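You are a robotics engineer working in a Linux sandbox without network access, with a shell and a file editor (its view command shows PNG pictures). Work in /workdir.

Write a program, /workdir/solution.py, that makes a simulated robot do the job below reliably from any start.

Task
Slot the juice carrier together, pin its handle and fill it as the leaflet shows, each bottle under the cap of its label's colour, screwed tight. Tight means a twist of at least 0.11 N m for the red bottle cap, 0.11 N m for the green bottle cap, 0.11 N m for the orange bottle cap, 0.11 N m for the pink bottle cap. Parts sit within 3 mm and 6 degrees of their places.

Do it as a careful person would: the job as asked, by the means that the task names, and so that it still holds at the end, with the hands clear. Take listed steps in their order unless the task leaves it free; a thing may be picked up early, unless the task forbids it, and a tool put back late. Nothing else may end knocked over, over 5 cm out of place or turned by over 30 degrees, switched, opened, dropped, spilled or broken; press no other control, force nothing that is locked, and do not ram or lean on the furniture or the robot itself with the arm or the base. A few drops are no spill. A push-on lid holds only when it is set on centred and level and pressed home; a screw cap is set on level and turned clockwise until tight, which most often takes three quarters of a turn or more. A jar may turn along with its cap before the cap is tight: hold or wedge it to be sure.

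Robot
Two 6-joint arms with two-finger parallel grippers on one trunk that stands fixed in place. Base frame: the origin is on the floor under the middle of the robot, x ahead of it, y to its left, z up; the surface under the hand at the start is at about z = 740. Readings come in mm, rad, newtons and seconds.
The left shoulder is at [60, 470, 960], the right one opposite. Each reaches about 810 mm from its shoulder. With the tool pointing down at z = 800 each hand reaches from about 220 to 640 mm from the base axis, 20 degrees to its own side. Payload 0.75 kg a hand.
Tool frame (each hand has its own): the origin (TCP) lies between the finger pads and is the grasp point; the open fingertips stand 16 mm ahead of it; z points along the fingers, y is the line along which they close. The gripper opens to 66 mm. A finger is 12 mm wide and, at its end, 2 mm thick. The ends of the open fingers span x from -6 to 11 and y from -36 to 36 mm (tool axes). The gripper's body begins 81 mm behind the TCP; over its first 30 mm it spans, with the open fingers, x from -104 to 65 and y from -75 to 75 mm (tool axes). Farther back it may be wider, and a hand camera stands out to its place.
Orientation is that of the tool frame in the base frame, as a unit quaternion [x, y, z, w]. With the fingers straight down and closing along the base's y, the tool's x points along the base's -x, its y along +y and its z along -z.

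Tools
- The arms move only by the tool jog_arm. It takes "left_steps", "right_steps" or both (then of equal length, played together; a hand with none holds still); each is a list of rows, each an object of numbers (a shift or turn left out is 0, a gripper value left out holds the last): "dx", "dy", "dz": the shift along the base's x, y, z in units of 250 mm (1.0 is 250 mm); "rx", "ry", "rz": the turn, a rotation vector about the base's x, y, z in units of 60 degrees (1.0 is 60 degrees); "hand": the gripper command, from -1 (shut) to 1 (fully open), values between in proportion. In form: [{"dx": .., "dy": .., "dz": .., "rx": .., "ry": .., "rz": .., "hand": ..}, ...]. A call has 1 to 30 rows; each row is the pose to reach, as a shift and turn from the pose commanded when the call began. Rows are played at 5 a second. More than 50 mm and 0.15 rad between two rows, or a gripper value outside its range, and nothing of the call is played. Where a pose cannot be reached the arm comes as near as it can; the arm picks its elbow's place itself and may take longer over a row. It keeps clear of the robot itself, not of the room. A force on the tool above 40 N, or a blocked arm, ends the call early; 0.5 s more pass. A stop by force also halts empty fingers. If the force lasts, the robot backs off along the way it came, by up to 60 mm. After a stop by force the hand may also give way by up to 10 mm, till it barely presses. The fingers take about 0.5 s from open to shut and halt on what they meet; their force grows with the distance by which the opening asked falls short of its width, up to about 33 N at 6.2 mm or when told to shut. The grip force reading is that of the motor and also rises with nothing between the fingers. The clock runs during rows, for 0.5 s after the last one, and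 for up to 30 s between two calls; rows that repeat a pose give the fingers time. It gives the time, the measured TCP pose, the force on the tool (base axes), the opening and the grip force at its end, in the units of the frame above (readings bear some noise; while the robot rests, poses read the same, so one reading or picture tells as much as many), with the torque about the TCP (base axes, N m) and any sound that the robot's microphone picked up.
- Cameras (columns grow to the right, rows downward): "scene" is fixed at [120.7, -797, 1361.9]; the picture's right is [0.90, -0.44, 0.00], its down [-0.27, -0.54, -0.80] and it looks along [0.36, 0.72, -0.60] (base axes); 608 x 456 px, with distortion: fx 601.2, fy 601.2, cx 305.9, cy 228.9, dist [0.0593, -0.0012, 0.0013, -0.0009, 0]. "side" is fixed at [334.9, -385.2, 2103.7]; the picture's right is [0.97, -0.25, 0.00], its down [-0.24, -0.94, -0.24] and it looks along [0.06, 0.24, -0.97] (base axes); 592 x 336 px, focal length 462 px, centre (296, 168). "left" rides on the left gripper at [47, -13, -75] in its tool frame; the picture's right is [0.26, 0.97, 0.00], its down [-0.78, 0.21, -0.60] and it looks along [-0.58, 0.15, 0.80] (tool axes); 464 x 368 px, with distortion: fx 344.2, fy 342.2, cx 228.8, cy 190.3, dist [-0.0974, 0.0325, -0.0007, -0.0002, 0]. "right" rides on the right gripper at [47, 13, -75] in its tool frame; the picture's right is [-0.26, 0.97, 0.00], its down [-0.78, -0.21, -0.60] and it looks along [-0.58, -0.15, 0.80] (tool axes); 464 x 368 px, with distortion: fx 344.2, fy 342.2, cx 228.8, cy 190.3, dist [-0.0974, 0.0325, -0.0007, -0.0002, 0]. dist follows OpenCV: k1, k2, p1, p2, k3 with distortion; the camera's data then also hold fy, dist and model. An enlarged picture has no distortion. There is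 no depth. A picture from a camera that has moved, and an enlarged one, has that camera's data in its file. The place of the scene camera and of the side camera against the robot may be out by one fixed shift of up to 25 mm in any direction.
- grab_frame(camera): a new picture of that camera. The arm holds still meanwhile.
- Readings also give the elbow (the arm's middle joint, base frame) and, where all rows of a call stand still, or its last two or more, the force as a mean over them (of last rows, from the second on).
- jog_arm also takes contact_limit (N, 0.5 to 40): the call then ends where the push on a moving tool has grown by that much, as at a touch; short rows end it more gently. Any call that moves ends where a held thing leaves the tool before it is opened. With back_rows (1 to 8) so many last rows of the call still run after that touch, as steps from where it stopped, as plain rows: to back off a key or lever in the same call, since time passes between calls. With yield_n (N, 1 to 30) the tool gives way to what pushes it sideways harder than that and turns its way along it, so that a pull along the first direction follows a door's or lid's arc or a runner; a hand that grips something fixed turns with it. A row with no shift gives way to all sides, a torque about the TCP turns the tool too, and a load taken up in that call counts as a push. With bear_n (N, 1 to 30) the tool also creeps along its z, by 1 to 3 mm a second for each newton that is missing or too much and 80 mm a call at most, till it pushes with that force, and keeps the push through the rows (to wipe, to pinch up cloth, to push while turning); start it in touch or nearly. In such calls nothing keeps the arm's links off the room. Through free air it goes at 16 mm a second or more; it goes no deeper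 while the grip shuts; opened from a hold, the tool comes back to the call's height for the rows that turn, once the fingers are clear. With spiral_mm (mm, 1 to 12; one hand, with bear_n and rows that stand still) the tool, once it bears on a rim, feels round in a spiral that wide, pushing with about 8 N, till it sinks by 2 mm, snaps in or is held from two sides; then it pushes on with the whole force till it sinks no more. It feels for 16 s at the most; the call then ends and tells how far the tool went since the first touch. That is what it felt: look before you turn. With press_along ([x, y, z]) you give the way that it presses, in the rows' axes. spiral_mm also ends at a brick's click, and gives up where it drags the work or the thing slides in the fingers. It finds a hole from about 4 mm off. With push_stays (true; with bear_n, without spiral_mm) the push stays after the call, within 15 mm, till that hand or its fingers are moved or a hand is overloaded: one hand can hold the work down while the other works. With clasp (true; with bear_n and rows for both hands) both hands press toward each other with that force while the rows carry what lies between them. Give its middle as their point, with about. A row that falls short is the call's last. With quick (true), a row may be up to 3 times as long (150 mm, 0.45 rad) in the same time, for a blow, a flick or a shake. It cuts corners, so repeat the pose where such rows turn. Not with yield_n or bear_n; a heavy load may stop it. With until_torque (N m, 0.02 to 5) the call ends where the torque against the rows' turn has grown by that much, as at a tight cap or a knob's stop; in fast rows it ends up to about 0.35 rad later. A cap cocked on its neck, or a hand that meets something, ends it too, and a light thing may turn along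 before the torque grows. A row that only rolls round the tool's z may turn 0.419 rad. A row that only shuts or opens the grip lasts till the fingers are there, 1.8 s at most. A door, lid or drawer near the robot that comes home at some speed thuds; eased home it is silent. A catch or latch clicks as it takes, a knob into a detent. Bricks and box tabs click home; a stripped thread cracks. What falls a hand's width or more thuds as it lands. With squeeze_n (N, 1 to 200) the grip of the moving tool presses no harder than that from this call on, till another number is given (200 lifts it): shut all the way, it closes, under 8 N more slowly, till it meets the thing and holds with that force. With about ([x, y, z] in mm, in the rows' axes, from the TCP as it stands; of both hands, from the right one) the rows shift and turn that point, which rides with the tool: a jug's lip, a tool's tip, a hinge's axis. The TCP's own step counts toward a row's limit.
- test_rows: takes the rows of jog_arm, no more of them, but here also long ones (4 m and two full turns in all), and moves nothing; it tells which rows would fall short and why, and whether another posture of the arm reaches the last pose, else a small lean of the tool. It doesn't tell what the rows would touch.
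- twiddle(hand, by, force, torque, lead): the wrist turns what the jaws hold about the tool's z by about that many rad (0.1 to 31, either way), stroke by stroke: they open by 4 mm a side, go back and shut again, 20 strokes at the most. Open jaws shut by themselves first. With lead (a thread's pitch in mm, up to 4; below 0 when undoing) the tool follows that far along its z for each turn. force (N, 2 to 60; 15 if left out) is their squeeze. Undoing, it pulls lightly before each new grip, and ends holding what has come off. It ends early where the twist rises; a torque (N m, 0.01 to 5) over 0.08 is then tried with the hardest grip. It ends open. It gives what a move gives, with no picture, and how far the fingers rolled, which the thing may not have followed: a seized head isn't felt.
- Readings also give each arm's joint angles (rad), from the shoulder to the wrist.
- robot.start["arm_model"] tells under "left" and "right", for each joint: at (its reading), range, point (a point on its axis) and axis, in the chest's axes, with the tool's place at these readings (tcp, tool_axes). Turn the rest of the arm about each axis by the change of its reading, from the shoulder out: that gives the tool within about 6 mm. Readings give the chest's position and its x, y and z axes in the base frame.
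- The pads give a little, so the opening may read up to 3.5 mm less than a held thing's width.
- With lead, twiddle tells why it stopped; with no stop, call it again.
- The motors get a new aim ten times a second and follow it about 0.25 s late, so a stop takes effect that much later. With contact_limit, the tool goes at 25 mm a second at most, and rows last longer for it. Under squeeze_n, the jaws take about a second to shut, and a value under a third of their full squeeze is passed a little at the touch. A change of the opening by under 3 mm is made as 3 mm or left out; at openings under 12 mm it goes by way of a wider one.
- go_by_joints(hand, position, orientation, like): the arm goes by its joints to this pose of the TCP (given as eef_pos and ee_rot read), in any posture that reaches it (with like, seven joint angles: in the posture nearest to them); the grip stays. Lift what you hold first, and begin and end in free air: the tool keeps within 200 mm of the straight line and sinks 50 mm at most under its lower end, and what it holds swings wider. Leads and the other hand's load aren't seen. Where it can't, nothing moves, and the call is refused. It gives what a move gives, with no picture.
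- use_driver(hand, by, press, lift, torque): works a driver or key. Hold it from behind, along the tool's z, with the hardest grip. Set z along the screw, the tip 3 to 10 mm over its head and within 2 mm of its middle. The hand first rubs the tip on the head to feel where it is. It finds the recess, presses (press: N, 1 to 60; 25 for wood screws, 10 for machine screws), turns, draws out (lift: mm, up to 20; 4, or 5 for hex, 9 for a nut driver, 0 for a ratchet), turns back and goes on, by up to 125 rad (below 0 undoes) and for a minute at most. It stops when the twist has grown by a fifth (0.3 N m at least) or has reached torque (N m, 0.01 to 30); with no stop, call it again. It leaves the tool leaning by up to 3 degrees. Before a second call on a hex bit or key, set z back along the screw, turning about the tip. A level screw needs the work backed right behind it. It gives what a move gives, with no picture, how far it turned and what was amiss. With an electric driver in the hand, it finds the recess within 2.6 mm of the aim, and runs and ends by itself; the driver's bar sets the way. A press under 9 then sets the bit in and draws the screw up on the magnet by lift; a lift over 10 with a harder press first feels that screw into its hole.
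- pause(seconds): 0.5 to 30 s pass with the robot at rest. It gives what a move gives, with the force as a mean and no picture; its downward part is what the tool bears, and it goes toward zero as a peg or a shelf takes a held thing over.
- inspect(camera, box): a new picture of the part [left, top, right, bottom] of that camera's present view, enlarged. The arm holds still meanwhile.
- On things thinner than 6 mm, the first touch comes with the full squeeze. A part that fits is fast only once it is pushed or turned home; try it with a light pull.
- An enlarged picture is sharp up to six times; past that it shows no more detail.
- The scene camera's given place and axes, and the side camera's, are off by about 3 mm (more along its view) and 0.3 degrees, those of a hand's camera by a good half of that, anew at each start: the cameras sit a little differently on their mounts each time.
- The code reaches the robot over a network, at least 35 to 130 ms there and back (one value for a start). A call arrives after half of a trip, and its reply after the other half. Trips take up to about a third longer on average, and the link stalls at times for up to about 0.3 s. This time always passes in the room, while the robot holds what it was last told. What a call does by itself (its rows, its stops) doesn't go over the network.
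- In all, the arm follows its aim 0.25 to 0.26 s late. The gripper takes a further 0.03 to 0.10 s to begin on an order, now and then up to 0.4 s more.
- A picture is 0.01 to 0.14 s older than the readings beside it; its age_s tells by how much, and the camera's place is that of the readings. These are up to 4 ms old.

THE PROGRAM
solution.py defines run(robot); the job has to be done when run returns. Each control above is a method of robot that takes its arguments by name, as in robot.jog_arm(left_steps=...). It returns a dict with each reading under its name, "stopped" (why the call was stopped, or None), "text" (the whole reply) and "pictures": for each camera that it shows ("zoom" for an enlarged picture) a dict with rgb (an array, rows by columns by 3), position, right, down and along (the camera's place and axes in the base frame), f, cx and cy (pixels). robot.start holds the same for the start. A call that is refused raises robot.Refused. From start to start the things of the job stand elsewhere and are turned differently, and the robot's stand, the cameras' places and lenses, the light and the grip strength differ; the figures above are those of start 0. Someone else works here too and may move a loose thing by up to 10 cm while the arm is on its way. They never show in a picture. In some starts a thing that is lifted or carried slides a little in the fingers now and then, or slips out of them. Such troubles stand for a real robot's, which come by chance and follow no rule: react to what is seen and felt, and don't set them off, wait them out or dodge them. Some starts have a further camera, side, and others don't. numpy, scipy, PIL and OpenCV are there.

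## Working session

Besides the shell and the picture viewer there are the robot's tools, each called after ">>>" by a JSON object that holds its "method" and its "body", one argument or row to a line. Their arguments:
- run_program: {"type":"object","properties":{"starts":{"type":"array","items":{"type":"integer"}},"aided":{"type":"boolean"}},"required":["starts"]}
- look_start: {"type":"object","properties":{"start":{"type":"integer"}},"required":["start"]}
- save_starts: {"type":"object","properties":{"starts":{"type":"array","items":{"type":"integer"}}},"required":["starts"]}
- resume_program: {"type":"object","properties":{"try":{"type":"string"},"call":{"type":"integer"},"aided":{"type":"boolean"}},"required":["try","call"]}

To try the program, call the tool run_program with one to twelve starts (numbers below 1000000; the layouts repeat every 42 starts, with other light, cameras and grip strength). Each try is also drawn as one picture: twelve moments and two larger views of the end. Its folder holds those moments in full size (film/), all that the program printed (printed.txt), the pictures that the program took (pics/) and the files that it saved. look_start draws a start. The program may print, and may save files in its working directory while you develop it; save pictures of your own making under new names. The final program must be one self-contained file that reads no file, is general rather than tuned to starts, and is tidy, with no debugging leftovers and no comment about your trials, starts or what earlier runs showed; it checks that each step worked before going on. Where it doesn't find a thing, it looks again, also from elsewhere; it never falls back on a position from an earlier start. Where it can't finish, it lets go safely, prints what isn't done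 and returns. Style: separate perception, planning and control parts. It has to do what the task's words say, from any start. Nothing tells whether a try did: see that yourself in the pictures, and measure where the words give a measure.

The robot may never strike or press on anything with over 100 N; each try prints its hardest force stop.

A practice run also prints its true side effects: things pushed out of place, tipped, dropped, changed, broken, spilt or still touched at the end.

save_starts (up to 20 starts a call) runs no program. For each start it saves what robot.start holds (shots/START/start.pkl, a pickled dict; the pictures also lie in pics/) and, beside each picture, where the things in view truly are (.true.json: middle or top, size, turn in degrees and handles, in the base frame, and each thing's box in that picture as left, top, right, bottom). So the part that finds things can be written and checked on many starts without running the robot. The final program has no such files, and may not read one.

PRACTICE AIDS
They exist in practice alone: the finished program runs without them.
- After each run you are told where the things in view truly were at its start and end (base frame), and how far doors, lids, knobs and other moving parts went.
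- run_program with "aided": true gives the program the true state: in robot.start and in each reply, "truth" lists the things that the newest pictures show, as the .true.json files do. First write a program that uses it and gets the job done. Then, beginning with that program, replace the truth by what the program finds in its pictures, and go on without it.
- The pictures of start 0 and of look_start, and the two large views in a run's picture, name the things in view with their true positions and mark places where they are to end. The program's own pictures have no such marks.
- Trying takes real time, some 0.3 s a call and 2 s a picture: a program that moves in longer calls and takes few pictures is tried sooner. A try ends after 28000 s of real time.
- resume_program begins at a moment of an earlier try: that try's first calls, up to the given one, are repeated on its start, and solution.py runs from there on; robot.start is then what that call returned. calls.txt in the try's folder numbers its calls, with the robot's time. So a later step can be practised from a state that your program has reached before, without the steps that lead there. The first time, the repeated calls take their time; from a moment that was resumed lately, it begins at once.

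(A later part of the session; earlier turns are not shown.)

```bash
cd /workdir; cat src/g_skills.py
```

```text
from f_control import *
# ======================================================================== skills

IN_HAND_DOUBT = {'cross': spread([2, .4, 2], [1.2, 2.5, .7]), 'side': spread([2, .4, 2], [1.2, 2.5, .7]),
                 'handle': spread([2, .4, 2], [1, 2, .7]), 'pin': spread([1.5, .4, 1.2], [1, 1.5, 1]),
                 'bottle': spread([1.5, .4, 2], [1.2, 3, 0]), 'cap': spread([1.5, .4, 1.5], [2, 3, 0])}
SEAT_DOUBT = {'pin': spread([2, .3, .3], [8, 1, .7]), 'bottle': spread([2, 2, .7], [1, 1, 0])}


def levelled(thing, T):
    """The pose of a thing that stands upright on what it stood on before."""
    return flat(*T[:2, 3], yaw_of(T), thing.T[2, 3])


class Worker:
    """Both arms and the cameras at work on a scene."""

    def __init__(self, robot):
        self.link, self.calibration = Link(robot), Calibration()
        self.arms = {side: Arm(self.link, side, self.calibration) for side in SIDES}
        self.eyes = Eyes(self.link, self.arms, self.calibration)
        self.scene = None
        self.busy = None            # the arm that is over the table

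    @property
    def chains(self):
        return self.calibration.chains

    def obstacles(self, arm):
        if self.scene:
            return self.scene.solids([arm.held])
        leaflet = SHAPES['leaflet'].hulls[0].corners * [1, 3, 1]
        return [block((150, 900), (-700, 700), (TABLE, TABLE + 145), 50), Hull.round(apply(flat(575, 0), leaflet), 50)]

    # -------------------------------------------------------------------- travel

    def go(self, arm, q):
        """Takes an arm to joint angles by a clear way, once the other one is at rest."""
        if self.busy not in (None, arm):
            self.retire()
        parts = gripper(arm.width) + ([h.moved(arm.in_hand) for h in arm.held.shape.hulls] if arm.held else [])
        corners = np.isfinite(q).all() and plan_route(arm.chain, arm.q, q, parts, self.obstacles(arm), arm.rest)
        if corners is None or corners is False:
            raise Trouble('there is no clear way for the hand')
        self.busy = arm
        stopped = corners and arm.travel(corners, 28 if arm.held else 42)
        if stopped:
            raise Trouble(f'the {arm.side} arm was stopped on its way: {stopped}')

    def hover(self, arm, T, opening):
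        """Takes the open hand to a pose."""
        if self.busy not in (None, arm):
            self.retire()
        near = self.busy and clearance(gripper(max(opening, arm.width)), arm.T, self.obstacles(arm)) < 4
        if not near:
            arm.grip(opening)
        self.go(arm, arm.chain.solve(T))
        if near:
            arm.grip(opening)

    def retire(self):
        """Folds the arm that is over the table back to its rest."""
        if self.busy:
            arm = self.busy
            self.go(arm, arm.rest)
            self.busy = None
            if not arm.in_step:
                arm.jump(arm.rest)

    def draw_back(self, arm, distance=APPROACH):
        """Pulls the empty hand back along its fingers, as far as the arm's reach allows."""
        start = arm.chain.tool(arm.target)
        for back, up in ((distance, 0), (distance * .7, 0), (distance * .3, distance * .5), (0, distance * .6)):
            T = shift(Z * up) @ start @ shift(0, 0, -back)
            if np.isfinite(arm.chain.solve(T)).all():
                arm.glide(between(start, T, .3), 4, free=False)
                arm.glide(T, 12, free=False)
                return

    # -------------------------------------------------------------------- looking closely

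    def views_of(self, arm, points, but=()):
        return [self.eyes.snap(arm.side)] + self.eyes.close_ups(points, self.scene.solids(but))

    def sight(self, arm, thing):
        """Looks at a thing from where the hand is; gives its pose as this arm sees it, or None."""
        others = self.scene.solids([thing])
        views = self.views_of(arm, thing.points(), [thing])
        fit = locate(views, thing, others)
        colour = colour_at(views, thing, fit.T, others) if thing.loose else 1
        dump(self, f'sight {thing}', views, [fit], [thing.T], colour=colour)  #dbg
        return fit.T if fit.match > MATCH[thing.kind] and colour > .3 else None

    def sight_load(self, arm, host, goal):
        """Looks at the held thing and the host that it is to go into; gives the host's pose as this arm sees it."""
        thing = arm.held
        T = arm.T @ arm.in_hand
        views = self.views_of(arm, np.vstack([thing.points(T), thing.points(goal)]), [thing, host])
        others = self.scene.solids([thing, host])

        def fitted(T, at):
            fits = [Fit(thing.shape, T, IN_HAND_DOUBT[thing.kind])]
            if host:
                turns = [1, 1, 0] if host.kind in ROUND else [.3, .3, 1.2]
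                fits.append(Fit(host.shape, at, spread([2.5, 2.5, 1.2], turns)))
            align(views, fits, others, 4)
            return fits

        fits = fitted(T, host and host.T)
        if fits[0].match < .88 or host and fits[1].match < MATCH[host.kind] + .15:
            pads = apply(inv(arm.in_hand), [PAD, 0, TIP - 6])
            slid = seek(views, thing.shape, T, [steps(8, 2), 0, steps(10, 2), 0, steps(.3, .04), 0],
                        others + (host.hulls() if host else []), pads)
            again = fitted(slid, host and locate(views, host, others + [h.moved(slid) for h in thing.shape.hulls]).T)
            note('again', *[f.match for f in fits + again], untwist(inv(T) @ again[0].T))  #dbg
            fits = [b if b.match > a.match + .06 else a for a, b in zip(fits, again)]
        dump(self, f'load {thing}', views, fits, [T] + ([host.T] if host else []))  #dbg
        if fits[0].match < .4:
            raise Trouble(f'the {thing} is not where it was in the hand')
        arm.in_hand = inv(arm.T) @ fits[0].T
        if host and fits[1].match < MATCH[host.kind] - .05:
            raise Trouble(f'the {host} is not where it was')
        return fits[-1].T

    def seating(self, arm, thing):
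        """Looks how a thing sits in the carrier.

        Gives the carrier's pose as this arm sees it, and the thing's pose against the carrier.
        """
        carrier = self.scene.carrier
        views = self.views_of(arm, thing.points(), [thing])
        others = self.scene.solids([thing, carrier])
        base = locate(views, carrier, others + thing.hulls())
        ways = {'pin': [steps(12, 1.5), 0, 0, steps(.3, .1), 0, 0], 'bottle': [steps(4, 2), steps(4, 2), 0, 0, 0, 0]}
        axes = ways.get(thing.kind, [0, 0, steps(14, 2) + 8, 0, steps(.09, .03), 0])
        T = seek(views, thing.shape, base.T @ inv(carrier.T) @ thing.T, axes,
                 others + [h.moved(base.T) for h in carrier.shape.hulls])
        fit = Fit(thing.shape, T, SEAT_DOUBT.get(thing.kind, spread(2, 2)))
        align(views, [fit, base], others, 2.5)
        dump(self, f'seat {thing}', views, [fit, base], [thing.T, carrier.T])  #dbg
        if base.match < MATCH['floor'] - .05:
            raise Trouble('the carrier is not where it was')
        self.scene.move_carrier(levelled(carrier, base.T))
        if fit.match < MATCH[thing.kind] - .1:
            raise Trouble(f'the {thing} is not to be seen in the carrier')
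        thing.T = carrier.T @ inv(base.T) @ fit.T
        return base.T, inv(base.T) @ fit.T

    # -------------------------------------------------------------------- taking and putting

    def close_in(self, arm, T):
        """Brings the open fingers down their own axis to a pose."""
        for back in (28, 16, 8, 3, 0):
            there = T @ shift(0, 0, -back)
            arm.glide(there, 6 if back > 10 else 3)
            if back == 16:
                arm.settle(there, 1.0, 2, T[:3, 2])
            if (there[:3, 3] - arm.T[:3, 3]) @ T[:3, 2] > 5:
                arm.glide(T @ shift(0, 0, -APPROACH), free=False)
                raise Trouble('the fingers met something on their way in')
        arm.settle(T, .9, 2)
        note('close_in miss', arm.miss(T) @ T[:3, :3])  #dbg

    def take(self, thing, plan):
        """Picks a thing up; False if it is no longer where it was."""
        arm = self.arms[plan.side]

        def tool(lean):
            return thing.T @ plan.likeness @ leaning(lean) @ plan.grip

        self.hover(arm, tool(plan.lean) @ shift(0, 0, -APPROACH), plan.opening)
        seen = self.sight(arm, thing)
        if seen is None:
            return False
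        stand, thing.T = levelled(thing, seen), seen
        self.close_in(arm, tool(plan.lean))
        if plan.lean:
            arm.glide(tool(plan.lean / 4), 5, opening=10)
        arm.grip(0)
        note('width', arm.width)  #dbg
        off = untwist(plan.grip @ inv(arm.T) @ thing.T @ plan.likeness)
        thing.T = stand @ plan.likeness
        if not arm.holds(thing.kind):
            arm.grip(plan.opening)
            self.draw_back(arm)
            raise Trouble(f'the fingers missed the {thing}')
        arm.held, arm.in_hand = thing, inv(plan.grip) @ twist(off * [1, 0, 1, 0, 1, 0])
        start = arm.chain.tool(arm.target)
        arm.glide(shift(Z * 12) @ start, 3, free=False)
        arm.glide(shift(Z * 25) @ start, 7)
        return True

    def advance(self, arm, way, mouth, stop, circle=0.0):
        """Moves the held thing along its way till it is there or held up; gives the distance that is left.

        It may go in circles through the mouth, so as to find it.
        """
        outward = unit(way(1)[:3, 3] - way(0)[:3, 3])

        def left():
            return arm.miss(way(0)) @ outward

        distance = left()
        while distance > stop and left() - distance < 4:
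            if circle and distance < mouth + 2.5:
                side = unit(np.cross(outward, Z if abs(outward[2]) < .7 else X))
                turns = [circle * min(1, k / 3, (22 - k) / 3) * rot(outward * k * .9) @ side for k in range(1, 23)]
                tools = [shift(off) @ way(d) for off, d in zip(turns, np.linspace(mouth, mouth - 5, len(turns)))]
                arm.follow(arm.chain.solve(np.array(tools)), False, exact=True)
                distance, circle = mouth - 5, 0
            else:
                distance = max(distance - (3 if distance > mouth - 6 else 5), stop)
                arm.glide(way(distance), 2, free=distance > mouth + 1.5)
            if distance > mouth - 6 or distance <= stop or left() - distance > 2: note('   adv', distance, left(), arm.miss(way(left())))  #dbg
        return left()

    def press(self, arm, force):
        """Pushes down with a force that grows and eases off again."""
        for share in (.5, 1, 0):
            arm.follow([arm.target] * 2, False, -Z * force * share)

    def put(self, plan, berth, host):
        """Brings the held thing into its berth, which rides with a host or else is on the table."""
        arm = self.arms[plan.side]
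        thing = arm.held
        place = inv(host.T) @ plan.goal if host else None
        goal = plan.goal

        def way(distance):
            return goal @ berth.offset(distance) @ plan.turn @ inv(arm.in_hand)

        def look():
            nonlocal goal
            seen = self.sight_load(arm, host, goal)
            if host:
                goal = seen @ place
                self.scene.move(host, levelled(host, seen))

        self.go(arm, arm.chain.solve(way(berth.distances[-1])))
        look()
        for attempt in range(5):
            if host or attempt:
                arm.glide(way(berth.mouth + 6), 5)
                look()
            arm.glide(way(berth.mouth + 4), 4)
            arm.settle(way(berth.mouth + 4), .7, 3, unit(way(1)[:3, 3] - way(0)[:3, 3]))
            circle = min(attempt + (thing.kind == 'pin'), 2) * 1.3 if host else 0
            left = self.advance(arm, way, berth.mouth, plan.short, circle)
            if thing.kind == 'pin':
                look()
                off = (inv(goal) @ arm.T @ arm.in_hand)[:3, 3]
                note('pin off', off)  #dbg
                left = -off[0] - 1.5
            if left < plan.short + 4.5:
                break
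            arm.glide(way(berth.mouth + 8), 4, free=False)
        else:
            raise Trouble(f'the {thing} does not go in')
        if not plan.short and thing.kind != 'pin':
            self.press(arm, 4)
        thing.T = goal @ plan.turn if host else levelled(thing, arm.T @ arm.in_hand)

    def let_go(self, arm):
        arm.grip(THICKNESS[arm.held.kind] + 6)
        arm.held = None
        self.draw_back(arm)

    # -------------------------------------------------------------------- pushing, squeezing, turning

    def tap(self, arm, path):
        """Presses a board down with the shut fingertips."""
        self.hover(arm, path[0], 0)
        arm.glide(path[1], 6)
        self.advance(arm, lambda distance: shift(0, 0, distance) @ path[2], 3, -12)
        self.press(arm, 8)
        arm.glide(path[0], 6, free=False)

    def squeeze(self, arm, pin, place, choice):
        """Pushes a pin home between the fingers, the far one on the back of the fork."""
        def tool(span, above):
            return carrier @ squeezing(place, choice, FORK_Y - span / 2, above)

        carrier = self.scene.carrier.T
        self.hover(arm, tool(59, APPROACH), 66)
        carrier, at = self.seating(arm, pin)
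        span = FORK_Y - at[1, 3] + PIN_HEAD / 2
        note('span', span)  #dbg
        through = PIN_HEAD + PIN_SHAFT
        if span > through + 3:
            self.close_in(arm, tool(span, -2))
            arm.glide(tool(through, -2), 2, free=False, opening=through - 5, squeeze_n=30)
            arm.grip(through - 5, 30)
            note('squeezed', arm.width)  #dbg
            span = arm.width
            arm.grip(span + 9)
        else:
            arm.grip(through + 9)
            self.close_in(arm, tool(through - 4, 4.5))
        above = 4.5
        for _ in range(4):
            arm.glide(tool(through - 4, above), 3)
            arm.settle(tool(through - 4, above), .8, 2)
            arm.grip(PIN_SPAN - 7, 30)
            span = arm.width
            note('squeezed', span, above, arm.miss(tool(through - 4, above)))  #dbg
            arm.grip(through + 7)
            if abs(span - PIN_SPAN) < 1.6:
                break
            above += 1.5 * np.sign(span - PIN_SPAN)
        self.draw_back(arm)
        pin.T = self.scene.carrier.T @ place @ rolled(place, PIN_ROLL)

    def roll(self, arm, pin, place, path):
        """Takes a pin that is home by its head and rolls it square; the path is given against the carrier."""
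        self.hover(arm, self.scene.carrier.T @ path[0], 24)
        carrier, at = self.seating(arm, pin)
        grip = inv(place @ rolled(place, PIN_ROLL)) @ path[2]
        roll = untwist(inv(place) @ at)[3] * np.sign(place[0, 3])
        note('roll', roll / DEG)  #dbg
        self.close_in(arm, carrier @ place @ rolled(place, np.clip(roll, 8 * DEG, 28 * DEG)) @ grip)
        arm.grip(0)
        note('width', arm.width)  #dbg
        arm.glide(carrier @ place @ rolled(place, DEG) @ grip, 8, free=False)
        arm.grip(20)
        self.draw_back(arm)
        pin.T = self.scene.carrier.T @ place

    def swing(self, arm, axis, grip, start, end, **options):
        """Carries a grip round an upright axis from one yaw to another."""
        yaws = np.linspace(start, end, int(abs(end - start) / (7 * DEG)) + 2)
        tools = np.array([flat(*axis[:2], yaw, axis[2]) @ grip for yaw in np.r_[yaws, end]])
        return arm.follow(arm.chain.solve(tools), **options)

    def drag(self, plan, by_handle):
        """Slides the carrier over the table."""
        arm, carrier = self.arms[plan.side], self.scene.carrier
        opening = 20 if by_handle else 38
        self.hover(arm, carrier.T @ plan.grip @ shift(0, 0, -APPROACH), opening)
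        seen = self.sight(arm, carrier)
        if seen is None:
            return False
        self.close_in(arm, seen @ plan.grip)
        arm.grip(0)
        note('width', arm.width)  #dbg
        hold = inv(levelled(carrier, seen)) @ arm.T
        stopped = arm.follow(arm.chain.solve(np.concatenate([plan.sites[1:], plan.sites[-1:]]) @ hold), False)
        note('drag', stopped, untwist(inv(plan.sites[-1] @ hold) @ arm.T))  #dbg
        self.scene.move_carrier(levelled(carrier, arm.T @ inv(hold)))
        arm.grip(opening)
        self.draw_back(arm)
        seen = self.sight(arm, carrier)
        if seen is not None:
            self.scene.move_carrier(levelled(carrier, seen))
        return seen is not None
```

```bash
cd /workdir; cat src/h_job.py src/z_dev.py; cat build.py show.py ed.py
```

```text
from g_skills import *
# ======================================================================== the job

SURVEY = {'left': [(470, 330, .1, .25, 430), (590, 120, .45, .35, 450), (420, 20, .75, .2, 430), (270, 150, .9, 0, 400)],
          'right': [(400, 430, 0, .2, 430), (610, 320, .2, .35, 450), (560, 100, .5, .3, 450), (390, 60, .8, .15, 430),
                    (270, 220, .8, 0, 400)]}
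LOOSE = [('bottle', colour) for colour in CELLS] + [('cap', colour) for colour in CELLS] + [('pin', None)] * 2


class Job(Worker):
    """The steps of the leaflet, each one checked."""

    def steps(self):
        """What is to be done, in order: (description, method, arguments)."""
        steps = [('finding the things', self.survey), ('bringing the floor within reach', self.prepare_building)]
        for k, (kind, place) in enumerate(BOARD_PLACES):
            steps.append((f'slotting in board {k + 1} ({kind})', self.fit_board, kind, place))
        for k, place in enumerate(PIN_PLACES):
            steps.append((f'bringing the hole for pin {k + 1} within reach', self.prepare_pin, place))
            steps.append((f'pushing pin {k + 1} home', self.fit_pin, place))
        steps.append(('bringing the cells within reach', self.prepare_filling))
        steps += [(f'standing the {colour} bottle in its cell', self.fit_bottle, colour) for colour in CELLS]
        steps += [(f'screwing the {colour} cap tight', self.fit_cap, colour) for colour in CELLS]
        return steps

    # -------------------------------------------------------------------- getting to know the scene

    def sight_floor(self, view):
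        """Adds what a view shows of the bare floor to the calibration; tells whether it showed."""
        shape, T = SHAPES['floor'], flat(*self.calibration.places[-1])
        for rough in (False, True)[self.calibration.count(view.camera) < 3:]:
            if rough:
                T = find_floor([view], around(T, 110), yaw_of(T) + steps(.25, .08))
                if T is None:
                    return False
                T = seek([view], shape, T, [steps(24, 4), steps(24, 4), 0, 0, 0, steps(.16, .04)])
            T = seek([view], shape, T, [steps(7.5, 1.5), steps(7.5, 1.5), steps(4, 4), 0, 0, steps(.03, .015)])
            fit = Fit(shape, T, spread(10, 3))
            view.doubt = spread(0, 0)
            align([view], [fit], reach=4)
            if fit.match > .5:
                self.calibration.add(view, fit)
                misses = self.calibration.solve()
                note('calib', view.camera, rough, fit.match, misses[-1], self.calibration.places[-1])  #dbg
                return True
        dump(self, 'nofloor', [view], [fit], [T])  #dbg
        return False

    def tour(self, arm, postures):
        """Pictures from the hand's camera at each of the postures, the nearest one first."""
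        postures = [q for q in postures if np.isfinite(q).all()]
        while postures:
            self.go(arm, postures.pop(np.argmin([np.abs(q - arm.q).max() for q in postures])))
            yield self.eyes.snap(arm.side)

    def survey_postures(self, arm):
        s = SIDES[arm.side]
        return [arm.chain.solve(arm.chain.looking_at(np.array([x, -s * y, TABLE + 10]), azimuth * s, tilt, distance))
                for x, y, azimuth, tilt, distance in SURVEY[arm.side]]

    def survey(self):
        """Calibrates arms and cameras on the carrier's floor and finds all things."""
        eyes = [view.given[:3, 3] for view in self.eyes.wide.values()]
        for arm in self.arms.values():
            arm.rest = plan_rest(arm.chain, eyes)
            arm.jump(arm.rest)
        views = self.eyes.overview()
        for arm in self.arms.values():
            views += self.tour(arm, self.survey_postures(arm))
        floor = find_floor(views)
        if floor is None:
            raise Trouble('the floor of the carrier is not to be seen')
        self.calibration.places = [np.r_[floor[:2, 3], yaw_of(floor)]]
        closer = []
        for arm in reversed(self.arms.values()):
            for view in self.tour(arm, plan_calibration(arm.chain, np.r_[floor[:2, 3], TABLE + DECK], 8)):
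                self.sight_floor(view)
                closer.append(view)
            if self.calibration.count(arm.side) < 4:
                raise Trouble(f'the {arm.side} hand could not be calibrated')
        self.retire()
        floor = flat(*self.calibration.places[-1])
        for view in self.eyes.close_ups(apply(floor, SHAPES['floor'].corners), margin=35):
            self.sight_floor(view)
        self.eyes.wide = {camera: view for camera, view in self.eyes.wide.items() if self.calibration.count(camera)}
        views = [self.eyes.place(view) for view in views if self.calibration.count(view.camera)]
        self.scene = self.take_stock(views, [self.eyes.place(view) for view in closer])

    def take_stock(self, views, closer):
        things = [Thing('floor', flat(*self.calibration.places[-1]))]
        rack = find_rack(views + closer, solids(things))
        if not rack:
            raise Trouble('the rack of boards is not to be seen')
        things += rack
        things += filter(None, [find_leaflet(views, solids(things))])
        views = views + closer
        for kind, colour in LOOSE:
            thing, sure = find_loose(views, kind, colour, solids(things))
            note('found', thing, sure, thing and thing.T[:2, 3])  #dbg
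            if sure < .3:
                raise Trouble(f'a {kind} is not to be seen')
            things.append(thing)
        label = label_side(views, things[0].T, solids(things))
        note('label', label)  #dbg
        if label < 0:
            things[0].T = things[0].T @ spin(Z * np.pi)
        front, left = find_table(views, things)
        things += find_strangers(views, things) + [Thing('stand', flat(0, 0))]
        dump(self, 'stock', views[:2], [Fit(t.shape, t.T, spread(0, 0)) for t in things], [])  #dbg
        return Scene(things, front, left)

    def searches(self, point):
        """More and more pictures of the table round a point, and at last of all of it, each with its area."""
        self.retire()
        point, others = np.r_[point[:2], TABLE + 10], self.obstacles(self.arms['right'])
        area, points = around(shift(point), 130), point + np.vstack([ring(r, 0) for r in (50, 110)])
        yield self.eyes.overview() + self.eyes.close_ups(points, margin=30), area
        sights = []
        for arm in sorted(self.arms.values(), key=lambda arm: np.linalg.norm(arm.chain.shoulder - point)) * 2:
            T = plan_view(arm.chain, point, points, 110, others, sights)
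            if T is not None:
                self.go(arm, arm.chain.solve(T))
                sights.append(unit(point - (T @ arm.chain.mount)[:3, 3]))
                yield [self.eyes.snap(arm.side)], area
        for arm in self.arms.values():
            yield list(self.tour(arm, self.survey_postures(arm))), WORK_AREA

    def relocate(self, thing):
        """Looks for a thing that is not where it was."""
        others, views = self.scene.solids([thing] + self.scene.cargo * (thing is self.scene.carrier)), []
        for more, area in self.searches(thing.T[:3, 3]):
            views += more
            if thing.loose:
                found, sure = find_loose(views, thing.kind, thing.colour, others, area)
                T = found.T if sure > .42 else None
            else:
                fit = locate(views, thing, others, (4.5, 16, 120) if thing is self.scene.carrier else (4.5, 16))
                T, sure = levelled(thing, fit.T) if fit.match > MATCH[thing.kind] else None, fit.match
            dump(self, f'relocate {thing}', more[:3], [] if T is None else [Fit(thing.shape, T, spread(0, 0))], [thing.T], sure=sure)  #dbg
            if T is not None:
                self.scene.move(thing, T)
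                return
        raise Trouble(f'the {thing} is nowhere to be seen')

    def refresh(self):
        """Makes sure by the fixed cameras that the loose things still stand where they stood."""
        views = self.eyes.overview()
        for thing in self.scene.loose([arm.held for arm in self.arms.values()]):
            others = self.scene.solids([thing])
            clear = [view for view in views if view.sees(thing.points(), others).mean() > .85]
            if clear and colour_at(clear, thing, thing.T, others) < .15:
                note('moved?', thing, [v.camera for v in clear])  #dbg
                self.relocate(thing)

    # -------------------------------------------------------------------- moving things

    def park(self, thing, takers=tuple(SIDES), keep_out=(), grip=None, depth=0):
        """Sets a loose thing aside, where one of the takers can fetch it."""
        def berth():
            found = plan_parking(self.scene, self.chains, thing, takers, keep_out, grip)
            if not found:
                raise Trouble(f'there is no room to set the {thing} down')
            return found

        self.let_go(self.transfer(thing, berth, None, keep_out, depth + 1))

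    def transfer(self, thing, berth_of, host, keep_out=(), depth=0):
        """Brings a thing to its berth, clearing the way or changing hands if need be; gives the arm that holds it."""
        for _ in range(7):
            berth = berth_of()
            plan = plan_transfer(self.scene, self.chains, thing, berth)
            note('plan', thing, plan and (plan.side, plan.cost, lean_of(plan.grip @ DOWN) / DEG, plan.opening, plan.short, plan.blockers))  #dbg
            if plan is None:
                takers = takers_of(self.scene, self.chains, thing, berth)
                if not (takers and thing.loose) or depth:
                    raise OutOfReach(f'the place for the {thing} is out of reach')
                self.park(thing, takers, grip=berth.grips and berth.grips[0][0])
            elif plan.blockers and depth < 2:
                swept = [h.moved(plan.goal) for h in thing.shape.hulls]
                self.park(plan.blockers[0], keep_out=list(keep_out) + swept, depth=depth)
            elif self.take(thing, plan):
                self.put(plan, berth, host)
                return self.arms[plan.side]
            else:
                self.relocate(thing)
        raise Trouble(f'no way was found to move the {thing}')

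    def reach(self, paths, widths, costs, but):
        """Chooses among ways to work at the carrier and clears the chosen one; gives the arm and the choice."""
        for _ in range(5):
            plan = plan_reach(self.scene, self.chains, paths, widths, costs, but)
            note('reach', plan)  #dbg
            if plan is None:
                break
            if not plan.blockers:
                return self.arms[plan.side], plan.choice
            self.park(plan.blockers[0], keep_out=[h.moved(paths[plan.choice, -1]) for h in gripper(max(widths))])
        raise OutOfReach(f'the {but[0]} cannot be reached')

    def move_carrier(self, now, later, by_handle=True, must=False):
        """Slides the carrier to where the coming steps are within reach, if that is worth it or must be."""
        scene, margin = self.scene, 25 if by_handle else 45

        def at(site, mm, degrees):
            return gap(site, scene.carrier.T) < mm and abs(yaw_of(inv(site) @ scene.carrier.T)) < degrees * DEG

        ranking = [entry for entry in rank_sites(scene, self.chains, now, later, margin)
                   if not (must and at(entry[0], 25, 10))]
        for site, cost in ranking[:12]:
            note('site', site[:2, 3], yaw_of(site) / DEG, cost, 'from', scene.carrier.T[:2, 3], yaw_of(scene.carrier.T) / DEG)  #dbg
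            for _ in range(10):
                within = all(np.isfinite(job_cost(scene, self.chains, scene.carrier.T[None], job)) for job in now)
                if at(site, 8, 5) and within:
                    return
                plan = None if at(site, 2, 1) else plan_drag(scene, self.chains, site, by_handle, margin)
                note('drag plan', plan and (plan.side, plan.cost, len(plan.sites), plan.blockers))  #dbg
                if plan is None:
                    break
                if plan.blockers:
                    swept = [hull.moved(T) for T in [*plan.sites[::3], site] for hull in footprint(12)]
                    self.park(plan.blockers[0], keep_out=swept)
                elif not self.drag(plan, by_handle):
                    self.relocate(scene.carrier)
        raise Trouble('the carrier cannot be brought within reach')

    # -------------------------------------------------------------------- the steps of the leaflet

    def cell_jobs(self):
        return [cell_options(self.chains, place, [t for t in self.scene.things if t.colour == colour])
                for colour, place in CELLS.items()]

    def prepare_building(self, must=False):
        """Brings the floor to where the boards that are still in the rack can be slotted in."""
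        scene = Scene([t for t in self.scene.things if not t.loose], self.scene.front, self.scene.left)
        boards, jobs = [thing for thing in scene.things if thing.kind in BOARDS], []
        for board, (_, place) in zip(boards, BOARD_PLACES[-len(boards):]):
            jobs.append(board_options(scene, self.chains, board, place))
            scene.things.remove(board)
        self.move_carrier(jobs, [pin_options(place) for place in PIN_PLACES] + [self.cell_jobs()], False, must)

    def prepare_pin(self, place, must=False):
        later = [pin_options(PIN_PLACES[1])] * int(place[0, 3] < 0) + [self.cell_jobs()]
        self.move_carrier(pin_options(place), later, must=must)

    def prepare_filling(self, must=False):
        self.move_carrier(self.cell_jobs(), [], must=must)

    def bring(self, part, place):
        """Takes a part to the carrier, unless it is there already."""
        carrier = self.scene.carrier
        if part not in self.scene.cargo:
            self.refresh()
            arm = self.transfer(part, lambda: berth_for(part.kind, carrier.T, place), carrier)
            self.scene.load(part)
            self.let_go(arm)

    def misfit(self, part, place):
        """Looks at a part in the carrier; gives its twist from its place."""
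        if not self.busy:
            self.watch(part)
        at = self.seating(self.busy, part)[1]
        off = min((untwist(inv(place @ turn) @ at) for turn in likenesses(part.kind)), key=lambda x: abs(x[5]))
        note('MISFIT', part, off)  #dbg
        return off

    def watch(self, thing):
        """Brings a hand's camera to where it sees a thing."""
        points = thing.points()
        for arm in sorted(self.arms.values(), key=lambda arm: np.linalg.norm(arm.chain.shoulder - points[0])):
            T = plan_view(arm.chain, points.mean(0), points, 50, self.scene.solids([thing]))
            if T is not None:
                return self.go(arm, arm.chain.solve(T))
        raise Trouble(f'there is no view of the {thing}')

    def fit_board(self, kind, place):
        board = self.scene.first(kind)
        self.bring(board, place)
        for _ in range(4):
            off = self.misfit(board, place)
            if np.linalg.norm(off[:3]) < 2.2 and np.linalg.norm(off[3:]) < 3.5 * DEG:
                return self.scene.build_in(board, place)
            paths, costs = tap_paths(board)
            arm, choice = self.reach(paths, (0, 0, 0), costs, [board])
            self.tap(arm, paths[choice])
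        raise Trouble(f'the {kind} board does not sit in its place')

    def fit_pin(self, place):
        scene = self.scene
        berth = berth_for('pin', scene.carrier.T, place)

        def cost(pin):
            plan = pin.loose and plan_transfer(scene, self.chains, pin, berth)
            return plan.cost if plan else np.inf if pin.loose else -1

        pin = min((thing for thing in scene.things if thing.kind == 'pin'), key=cost)
        self.bring(pin, place)
        for _ in range(5):
            off = self.misfit(pin, place)
            if off[0] < -1.8:
                paths, widths, costs = squeeze_paths(place)
                arm, choice = self.reach(scene.carrier.T @ paths, widths, costs, [pin])
                self.squeeze(arm, pin, place, choice)
            elif abs(off[3]) > 4 * DEG:
                paths, widths, costs = square_paths(place)
                arm, choice = self.reach(scene.carrier.T @ paths, widths, costs, [pin])
                self.roll(arm, pin, place, paths[choice])
            else:
                return scene.build_in(pin, place)
        raise Trouble('the pin does not sit in its place')

    def fit_bottle(self, colour):
        bottle = self.scene.first('bottle', colour)
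        self.bring(bottle, CELLS[colour])
        off = self.misfit(bottle, CELLS[colour])
        if np.abs(off[:2]).max() > 6 or abs(off[2]) > 3:
            raise Trouble(f'the {bottle} does not stand in its cell')
        bottle.T = self.scene.carrier.T @ CELLS[colour] @ shift(*off[:2], 0)

    def fit_cap(self, colour):
        bottle, cap = self.scene.first('bottle', colour), self.scene.first('cap', colour)
        if cap not in self.scene.cargo:
            self.refresh()
            arm = self.transfer(cap, lambda: berth_for('cap', bottle.T, shift(0, 0, CAP_SET)), bottle)
            self.scene.load(cap)
            self.let_go(arm)
        raise Trouble('not written')


def run(robot):
    job = Job(robot)
    for description, step, *arguments in job.steps():
        step(*arguments)
from h_job import *
import pickle,sys,types,time,io,base64,zlib,traceback
np.set_printoptions(precision=1,suppress=True,linewidth=250)
DEV={'n':0,'k':0,'t':0,'truth':{}}
def fmt(a):
    if isinstance(a,np.ndarray) and a.shape==(6,): return '[%.1f %.1f %.1f | %.1f %.1f %.1f]'%(*a[:3],*(a[3:]/DEG))
    if isinstance(a,(float,np.floating)): return '%.2f'%a
    if isinstance(a,tuple): return '('+' '.join(map(fmt,a))+')'
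    return str(a)
def note(*a): print(*map(fmt,a),flush=True)
def dump(job,tag,views,fits,before,**kw):
    DEV['k']+=1;ims=[]
    note('#%d c%d'%(DEV['k'],DEV['n']),tag,'+'.join(v.camera for v in views),*[x for f,b in zip(fits,before) for x in ('m%.2f/%d'%(f.match,f.count),untwist(inv(b)@f.T),'sd',np.sqrt(np.diag(f.covariance))[:3])],*[x for k,v in kw.items() for x in (k,v)])
    for v in views:
        im=np.ascontiguousarray(v.rgb[:,:,::-1]);im=cv2.resize(im,None,fx=640/im.shape[1],fy=640/im.shape[1],interpolation=cv2.INTER_CUBIC);k=640/v.rgb.shape[1];im=(255*(im/255)**.75).astype(np.uint8)
        for i,f in enumerate(fits):
            m=v.marks(f.shape,f.T,[h.moved(g.T) for g in fits if g is not f for h in g.shape.hulls])
            for u in v.pixels(apply(f.T,m[:,:3])): cv2.circle(im,tuple(np.round((u+.5)*k-.5).astype(int).tolist()),1,[(0,255,0),(255,255,0),(255,0,255)][i%3],-1)
        ims.append(np.pad(im,((0,max(0,510-len(im))),(0,0),(0,0)))[:510])
    cv2.imwrite('d%03d.jpg'%DEV['k'],np.hstack(ims),[1,88])
class Spy:
    def __init__(s,r): s.r=r;s.start=r.start;s.Refused=r.Refused
    def __getattr__(s,name):
        def call(**kw):
            DEV['n']+=1;r=getattr(s.r,name)(**kw);DEV['t']=r.get('time_s',DEV['t'])
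            if name not in('grab_frame','inspect'):
                extra=[l for l in r['text'].split('\n') if l and not l.startswith(('left_','right_','chest','time_s','left joints','right joints','stops so'))]
                if extra or r['stopped']: print('   !c%d'%DEV['n'],name,r['stopped'],extra)
            for t in r.get('truth') or []: DEV['truth'][t['name']]=t
            return r
        return call
class Pk(pickle.Pickler):
    def persistent_id(s,o):
        if isinstance(o,type) and globals().get(o.__name__) is o: return ('g',o.__name__)
        if isinstance(o,Spy): return ('r',)
        for k,v in SHAPES.items():
            if o is v: return ('s',k)
    def reducer_override(s,o):
        if type(o).__name__ in('View',):
            d=dict(o.__dict__,_directions=None,_hsv=None,_colours={},image=None,blockers=[]);return object.__new__,(type(o),),d
        return NotImplemented
class Un(pickle.Unpickler):
    def persistent_load(s,p): return globals()[p[1]] if p[0]=='g' else SHAPES[p[1]] if p[0]=='s' else DEV['spy']
def save(job,k):
    r=job.link.readings;job.link.readings={a:b for a,b in r.items() if a not in('pictures','arm_model')}
    f=io.BytesIO();Pk(f).dump((job,k,DEV['n'],DEV['k']));open('ck%02d.bin'%k,'wb').write(zlib.compress(f.getvalue()));job.link.readings=r
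def restore(b,spy=None):
    DEV['spy']=spy;return Un(io.BytesIO(zlib.decompress(b))).load()
def run(robot):
    spy=Spy(robot);first=0
    if CHECKPOINT: job,first,DEV['n'],DEV['k']=restore(base64.b64decode(CHECKPOINT),spy)
    else: job=Job(spy)
    t0=time.time()
    if 'experiment' in globals(): return experiment(job)
    for k,(description,step,*arguments) in enumerate(job.steps()):
        if k<first: continue
        if k>=LAST: break
        if k>first: save(job,k)
        print('== step',k,description,'call',DEV['n'],'t',DEV['t'],'real %.0f'%(time.time()-t0),flush=True)
        try: step(*arguments)
        except Exception: traceback.print_exc(file=sys.stdout);save(job,99);break
    else: k+=1
    save(job,k if k==LAST or k==len(job.steps()) else 98);print('== end call',DEV['n'],'t',DEV['t'],'real %.0f'%(time.time()-t0))
"""build.py final | dev [last] [checkpoint file]"""
import sys,glob,base64,re
mode=sys.argv[1];out=''
for f in sorted(glob.glob('/workdir/src/*.py')):
    if 'z_dev' in f and mode=='final': continue
    L=open(f).read().split('\n')
    if L[0].startswith('from ') and L[0].endswith('import *'): L=['','']+L[1:]
    if mode=='final': L=[l for l in L if not l.endswith('#dbg')]
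    out+='\n'.join(L).rstrip('\n')+'\n'
if mode!='final':
    out+='LAST=%s\nCHECKPOINT=%r\n'%(sys.argv[2] if len(sys.argv)>2 else 99,base64.b64encode(open(sys.argv[3],'rb').read()).decode() if len(sys.argv)>3 else '')
if len(sys.argv)>4: out+=open(sys.argv[4]).read()
open('/workdir/solution.py','w').write(out);compile(out,'s','exec')
if len(sys.argv)>3:
    sys.path[:0]=['/workdir/src'];import z_dev;print('step, call:',z_dev.restore(open(sys.argv[3],'rb').read())[1:3])
import sys,glob,cv2,numpy as np
d=glob.glob('/workdir/runs/%03d_*start%s'%(int(sys.argv[1]),sys.argv[2]))[0]
ims=[cv2.imread(f'{d}/d{int(k):03d}.jpg') for k in sys.argv[3:]];w=max(i.shape[1] for i in ims)
im=np.vstack([np.pad(i,((0,0),(0,w-i.shape[1]),(0,0))) for i in ims]);k=min(1,1500/w,1500/len(im))
cv2.imwrite('/workdir/v/a.png',cv2.resize(im,None,fx=k,fy=k,interpolation=cv2.INTER_AREA))
def sub(f,a,b):
    f='/workdir/src/'+f;s=open(f).read();assert s.count(a)==1,(f,s.count(a),a[:80]);open(f,'w').write(s.replace(a,b))
def cut(f,a,b,new):
    "replace from the start of a up to the start of b (b=None: to the end)"
    f='/workdir/src/'+f;s=open(f).read();assert s.count(a)==1,(f,s.count(a),a[:80]);i=s.index(a);j=len(s) if b is None else s.index(b,i+1);open(f,'w').write(s[:i]+new+s[j:])
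```

```bash
cd /workdir; cat src/d_find.py; cat t5.py
```

```text
from c_vision import *
# ======================================================================== perception: finding things

WORK_AREA = ((170, 820), (-600, 420))
# The least share of its edges that a thing has to show.
MATCH = {'floor': .72, 'cross': .65, 'side': .65, 'handle': .65, 'pin': .55, 'bottle': .5, 'cap': .5}


def grid(xs, ys, step, yaws=(0,)):
    """Places (x, y, yaw) all over a rectangle."""
    axes = [np.arange(low, high + .01, step) for low, high in (xs, ys)]
    return np.stack(np.meshgrid(*axes, yaws, indexing='ij'), -1).reshape(-1, 3)


def around(T, reach):
    return [(centre - reach, centre + reach) for centre in T[:2, 3]]


def mirrored(*points):
    return [(x * s, y * t, z) for x, y, z in points for s in (1, -1) for t in (1, -1)]


def both_sides(*points):
    return [(x, y * s, z) for x, y, z in points for s in (1, -1)]


def template(kind, colour=None):
    """Patches of (colour, weight, points) that tell a thing; round things face the camera with their x."""
    return {
        'floor': [('brown', 1, [(26, 0, DECK)] + mirrored((88, 54, DECK), (26, 54, DECK), (66, 25, DECK))),
                  ('brown', -1, mirrored((118, 30, DECK), (70, 86, DECK), (20, 86, DECK)))],
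        'rack': [('red', .6, [(0, 34, 45)] + [(x, y, 52) for x in (-50, 0, 50) for y in (17, 51)]),
                 ('wood', .2, [(x, y, 60) for x in (-26, 26) for y in (-85, -51, -17)]),
                 ('wood', .2, [(x, 85, z) for x, z in ((-50, 80), (50, 80), (0, 90), (0, 135))]),
                 ('red', -.5, [(x, y, 50) for x in (-85, 85) for y in (17, 51)])],
        'bottle': [(colour, 1, [(16, 0, 72), (19, 0, 63), (19, 0, 10)] + both_sides((10, 11, 72), (13, 13, 62))),
                   (colour, -.5, both_sides((0, 28, 30), (0, 28, 65)) + [(32, 0, 0)]),
                   ('vivid', -.7, [(0, 0, BOTTLE_TOP), (13, 0, 89)])],
        'cap': [(colour, 1, [(0, 0, CAP_TOP)] + mirrored((8, 8, CAP_TOP)) + [(15, 0, 6)]),
                (colour, -1.3, both_sides((0, 23, 8), (18, 18, 0), (-17, 17, CAP_TOP)) + [(-24, 0, CAP_TOP)])],
        'pin': [('red', 1, [(0, 0, 8)] + mirrored((3, 3, 10))),
                ('red', -1.3, both_sides((0, 18, 8), (14, 14, 0), (-14, 14, 16)) + [(-20, 0, 16)])],
        'shaft': [('wood', 1, [(x, 0, 8) for x in (24, 16, 20, 28, 32, 35)]),
                  ('wood', -1, both_sides((20, 8, 8), (30, 8, 8)))],
        'stranger': [('vivid', 1, [(0, 0, z) for z in (50, 10, 30, 70, 85)]),
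                     ('vivid', -.3, both_sides((0, 32, 30), (0, 34, 70)))],
    }[kind]


def patch_points(places, points, eye=None):
    """Points of a patch at each of many places; given an eye, the patch faces it."""
    x, y, yaw = places.T[:, :, None]
    if eye is not None:
        yaw = np.arctan2(eye[1] - y, eye[0] - x)
    u, v, z = np.array(points, float).T
    return np.stack(np.broadcast_arrays(x + u * np.cos(yaw) - v * np.sin(yaw),
                                        y + u * np.sin(yaw) + v * np.cos(yaw), TABLE + z), -1)


def votes(views, places, patches, others=(), facing=False, sceptic=.7):
    """How well the colours at each place bear a template out, over the views that show the place."""
    def colours(view, rows, colour, points):
        points = patch_points(places[rows], points, view.T[:3, 3] if facing else None)
        return sample(view.colour(colour), view.pixels(points)).mean(1)

    everywhere, (colour, _, points) = np.arange(len(places)), patches[0]
    hints = sum(colours(view, everywhere, colour, points[:1]) for view in views)
    rows = np.flatnonzero(hints > min(1.2, .2 * len(views)))
    total, count = np.zeros(len(places)), np.full(len(places), sceptic)
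    for view in views:
        first = patch_points(places[rows], points[:1], view.T[:3, 3] if facing else None)[:, 0]
        seen = rows[view.sees(first, others)]
        total[seen] += sum(weight * colours(view, seen, name, patch) for name, weight, patch in patches)
        count[seen] += 1
    return total / count


def peaks(places, scores, least, apart, most):
    """The best places that lie apart from each other, with their scores."""
    found, scores = [], scores.copy()
    while len(found) < most and len(scores) and scores.max() > least:
        best = scores.argmax()
        found.append((places[best], scores[best]))
        scores[np.linalg.norm(places[:, :2] - places[best, :2], axis=1) < apart] = -1
    return found


def solids(things, but=()):
    return [hull for thing in things if thing not in but for hull in thing.hulls()]


def refine(views, thing, others, reach=4.0):
    """Fits a thing that stands on the table to the edges near it; returns how well it matches."""
    turns = 0 if thing.kind in ROUND else reach * 1.5
    fit = Fit(thing.shape, thing.T, spread([reach, reach, .5], [0, 0, turns]))
    align(views, [fit], others, reach)
    thing.T = fit.T
    return fit.match


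def best_fitting(views, candidates, others, least):
    """Refines each candidate and gives the one that matches best, or None."""
    matches = [refine(views, thing, others) for thing in candidates]
    return candidates[np.argmax(matches)] if matches and max(matches) > least else None


def nearest_views(views, point, others, count=8):
    """The views that show a point, the sharpest first."""
    return sorted((v for v in views if v.sees(point[None], others)[0]), key=lambda v: -v.scale(point))[:count]


def find_floor(views, area=WORK_AREA, yaws=np.arange(12) * 15 * DEG):
    """Rough pose of the floor by its colour, up to half a turn, or None."""
    places = grid(*area, 10, yaws)
    found = peaks(places, votes(views, places, template('floor'), sceptic=.2), .25, 100, 1)
    return flat(*found[0][0]) if found else None


def label_side(views, T, others):
    """Positive where the floor's bright label is on its -y face, negative where it is on the other."""
    total, count = 0.0, 1.0
    middle = [(x, -68.3, z) for x in np.arange(-24, 37, 4) for z in (5.5, 8, 10.5)]
    ends = [(x * s, -68.3, z) for x in (52, 62, 72, 82) for s in (-1, 1) for z in (5.5, 8, 10.5)]
    for way, face in ((1, T), (-1, T @ spin(Z * np.pi))):
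        for view in views:
            centre = apply(face, middle).mean(0)
            height = -face[:3, 1] @ unit(view.T[:3, 3] - centre) * view.scale(centre) * DECK
            patches = [p[view.sees(p, others)] for p in (apply(face, middle), apply(face, ends))]
            if height > 4 and min(map(len, patches)) > 10:
                label, wood = (np.median(sample(view.image[..., 1], view.pixels(p))) for p in patches)
                weight = min(height / 10, 1)
                total, count = total + weight * way * np.clip((label - wood) / .2 - 1, -1, 1), count + weight
    return total / count


def find_rack(views, others):
    """The rack and its boards in their order, or None."""
    loaded = SHAPES['rack']
    for kind, place in RACK_PLACES:
        loaded = loaded.plus(SHAPES[kind], place)
    places = grid(*WORK_AREA, 12, np.arange(24) * 15 * DEG)
    candidates = []
    for place, _ in peaks(places, votes(views, places, template('rack'), others), .25, 40, 3):
        views = nearest_views(views, np.r_[place[:2], TABLE + 60], others)
        T = seek(views, loaded, flat(*place), [steps(20, 4), steps(20, 4), 0, 0, 0, steps(.2, .04)], others)
        candidates.append(Thing('rack', T, shape=loaded))
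    rack = best_fitting(views, candidates, others, .7)
    return rack and [Thing('rack', rack.T)] + [Thing(kind, rack.T @ place) for kind, place in RACK_PLACES]


def find_leaflet(views, others):
    shape, candidates = SHAPES['leaflet'], []
    for y in (-200, -60, 80, 220):
        T = seek(views, shape, flat(690, y), [steps(150, 10), steps(80, 10), 0, 0, 0, steps(.15, .05)], others)
        T = seek(views, shape, T, [steps(12, 3), steps(12, 3), 0, 0, 0, steps(.04, .02)], others)
        candidates.append(Thing('leaflet', T))
    return best_fitting(views, candidates, others, .6)


def find_table(views, things):
    """The x of the table's front edge and the y of its left edge; where unseen, as far as things stand."""
    corners = np.vstack([apply(thing.T, thing.shape.corners) for thing in things if thing.kind != 'leaflet'])
    (front, _, _), (_, left, _), (x, y, _) = corners.min(0), corners.max(0), np.median(corners, 0)
    edges, others = [], solids(things)
    for axis, places in enumerate([grid((front - 200, front), (y, y), 4),
                                   grid((x, x), (left, left + 200), 4, [-np.pi / 2])]):
        bands = [patch_points(places, [(u, v, 0) for v in np.arange(-200, 201, 40)]) for u in (10, -10)]
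        total, count = 0, 1.0
        for view in views:
            seen = np.all([view.sees(band.reshape(-1, 3), others).reshape(band.shape[:2]) for band in bands], 0)
            inner, outer = (sample(view.colour('plain'), view.pixels(band)) for band in bands)
            total, count = total + (seen * (inner - outer)).sum(1), count + seen.sum(1)
        score = np.convolve(total / count, np.ones(5) / 5, 'same')
        edges.append(places[score.argmax(), axis] if score.max() > .25 else (front, left)[axis])
    return edges


def find_pin(views, place, others):
    """The pin whose head lies at a place, turned the way that its shaft shows."""
    places = np.c_[np.tile(place[:2], (72, 1)), np.arange(72) * 5 * DEG]
    shaft = votes(views, places, template('shaft'), others)
    candidates = []
    for yaw in places[shaft.argmax(), 2] + np.arange(4) * np.pi / 2:
        T = flat(*place[:2], yaw, TABLE + 8)
        T = seek(views, SHAPES['pin'], T, [steps(4.5, 1.5), steps(4.5, 1.5), 0, 0, 0, steps(.3, .05)], others)
        candidates.append(Thing('pin', T))
    return best_fitting(views, candidates, others, 0)


def find_loose(views, kind, colour, others, area=WORK_AREA):
    """The likeliest bottle, cap or pin that stands on the table within an area, and how sure it is."""
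    places = grid(*area, 4)
    scores = votes(views, places, template(kind, colour), others, True)
    likely = np.flatnonzero(scores > .25)
    for hull in others:
        scores[likely[hull.distance(np.c_[places[likely, :2], np.full(len(likely), TABLE + 8)]) < 7]] = 0
    best = None, 0.0
    for place, score in peaks(places, scores, .25, 25, 3):
        near = nearest_views(views, np.r_[place[:2], TABLE + (70 if kind == 'bottle' else 12)], others, 6)
        thing = find_pin(near, place, others) if kind == 'pin' else Thing(kind, flat(*place), colour)
        sure = score * refine(near, thing, others) if thing and near else 0
        if sure > best[1]:
            best = thing, sure
    return best


def colour_at(views, thing, T, others, sceptic=.01):
    """How well the colours at a place bear a loose thing out."""
    return votes(views, np.r_[T[:2, 3], 0][None], template(thing.kind, thing.colour), others, True, sceptic)[0]


def locate(views, thing, others, reaches=(4.5, 16)):
    """Fits a thing near where it was last seen, seeking farther only while it matches badly."""
    leans = 1.2 if thing.kind in BOARDS or thing.kind in ROUND and not thing.loose else .3
    doubt = spread([3, 3, 1.2], [leans, leans if thing.kind in ROUND else .3, 0 if thing.kind in ROUND else 2])
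    best = None
    for reach in reaches:
        T = thing.T
        for span in [span for span in (reach, 16, 4.5) if span <= reach][reach in (16, 4.5):]:
            step, turn = max(span / 14, min(span / 3, 3)), 0 if thing.kind in ROUND else min(span / 100, .7)
            turns = steps(turn, step / 90) if reach > 5 else 0
            T = seek(views, thing.shape, T, [steps(span, step), steps(span, step), 0, 0, 0, turns], others)
        fit = Fit(thing.shape, T, doubt)
        align(views, [fit], others, 3)
        if best is None or fit.match > best.match + .04:
            best = fit
        if best.match > MATCH[thing.kind] + .15:
            break
    return best


def find_strangers(views, things):
    """Other upright things, which only have to be kept clear of."""
    places, others = grid(*WORK_AREA, 6), solids(things)
    points = np.c_[places[:, :2], np.full(len(places), TABLE + 12)]
    places = places[np.min([hull.distance(points) for hull in others], 0) > 30]
    scores = votes(views, places, template('stranger'), others, facing=True, sceptic=1.2)
    return [Thing('stranger', flat(*place)) for place, _ in peaks(places, scores, .62, 55, 8)]
from dbg import *
from e_plan import *
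import time,copy
def world(s):
    W=pickle.load(open(f'old/world{s}.pkl','rb'));th=[Thing(k,T,c) for k,T,c in W['things']]+[Thing('stand',flat(0,0))]
    return Scene(th,*W['table']),{h:Chain(h,W['errors'][h]) for h in SIDES}
def desc(p):
    if p is None: return 'NONE'
    G=p.grip;return f"{p.side[0]}{p.cost:.1f}"+(f"{'B'*len(p.blockers)}" if hasattr(p,'short') else f"w{p.sweep/DEG:.0f}" if hasattr(p,'sweep') else f"n{len(p.sites)}{'B'*len(p.blockers)}")
def move(sc,ch,now,later,h):
    R=rank_sites(sc,ch,now,later,25 if h else 45)
    if not R: print('NOSITE',end=' ');return
    site,c=R[0]
    if gap(site,sc.carrier.T)+abs(yaw_of(inv(site)@sc.carrier.T))<1e-6: return
    d=plan_drag(sc,ch,site,h,25 if h else 45);print('=>[%d %d %d]'%(*site[:2,3],yaw_of(site)/DEG),desc(d),end=' ')
    for b in d.blockers if d else []:
        be=plan_parking(sc,ch,b,list(SIDES),[h.moved(T) for T in list(d.sites[::3])+[site] for h in footprint(12)]);p=be and plan_transfer(sc,ch,b,be)
        if p: b.T=p.goal
        else: print('NOPARK',b,end=' ')
    sc.move_carrier(site)
def tr(sc,ch,b,be):
    p=plan_transfer(sc,ch,b,be)
    if p is None and b.loose:
        tk=takers_of(sc,ch,b,be);pk=tk and plan_parking(sc,ch,b,tk,(),be.grips and be.grips[0][0]);q=pk and plan_transfer(sc,ch,b,pk)
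        print('('+desc(q or None)+')',end='')
        if q: b.T=q.goal;p=plan_transfer(sc,ch,b,be)
    print(desc(p),end=' ')
if __name__=='__main__':
  for s in (map(int,sys.argv[1:]) if sys.argv[1:] else S12):
    sc,ch=world(s);t0=time.time();B=[t for t in sc.things if t.kind in BOARDS];PL=[p for _,p in BOARD_PLACES]
    now=[];s2=copy.copy(sc);s2.things=[t for t in sc.things if not t.loose]
    for b,p in zip(B,PL): now.append(board_options(s2,ch,b,p));s2.things.remove(b)
    pins=[pin_options(p) for p in PIN_PLACES];cells=lambda:[cell_options(ch,p,[t for t in sc.things if t.colour==c]) for c,p in CELLS.items()]
    T=sc.carrier.T;print(s,'[%d %d %d]'%(*T[:2,3],yaw_of(T)/DEG),end=' ');move(sc,ch,now,pins+[cells()],False)
    for b,pl in zip(B,PL): tr(sc,ch,b,berth_for(b.kind,sc.carrier.T,pl));sc.load(b);sc.build_in(b,pl)
    for k,(b,pl) in enumerate(zip([t for t in sc.things if t.kind=='pin'],PIN_PLACES)):
        print('|',end=' ');move(sc,ch,pins[k],pins[k+1:]+[cells()],True);tr(sc,ch,b,berth_for(b.kind,sc.carrier.T,pl));sc.load(b)
        for f in (squeeze_paths,square_paths):
            P,w,c=f(pl);r=plan_reach(sc,ch,sc.carrier.T@P,w,c,[b]);print(r and '<%s%.1f%s>'%(r.side[0],r.cost,'B'*len(r.blockers)),end=' ')
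        sc.build_in(b,pl)
    print('\n    ',end='');move(sc,ch,cells(),[],True)
    for kind in ROUND:
        for c,pl in CELLS.items():
            b=sc.first(kind,c);pl=pl@shift(0,0,CAP_SET*(kind=='cap'));tr(sc,ch,b,berth_for(kind,sc.carrier.T,pl));b.T=sc.carrier.T@pl;b.loose=False
            if kind=='cap': print(desc(plan_strokes(sc,ch,sc.first('bottle',c),b)),end=' ')
    print('%.0fs'%(time.time()-t0))
```

```bash
cd /workdir; python build.py dev 99
```

```text
(no output)
```

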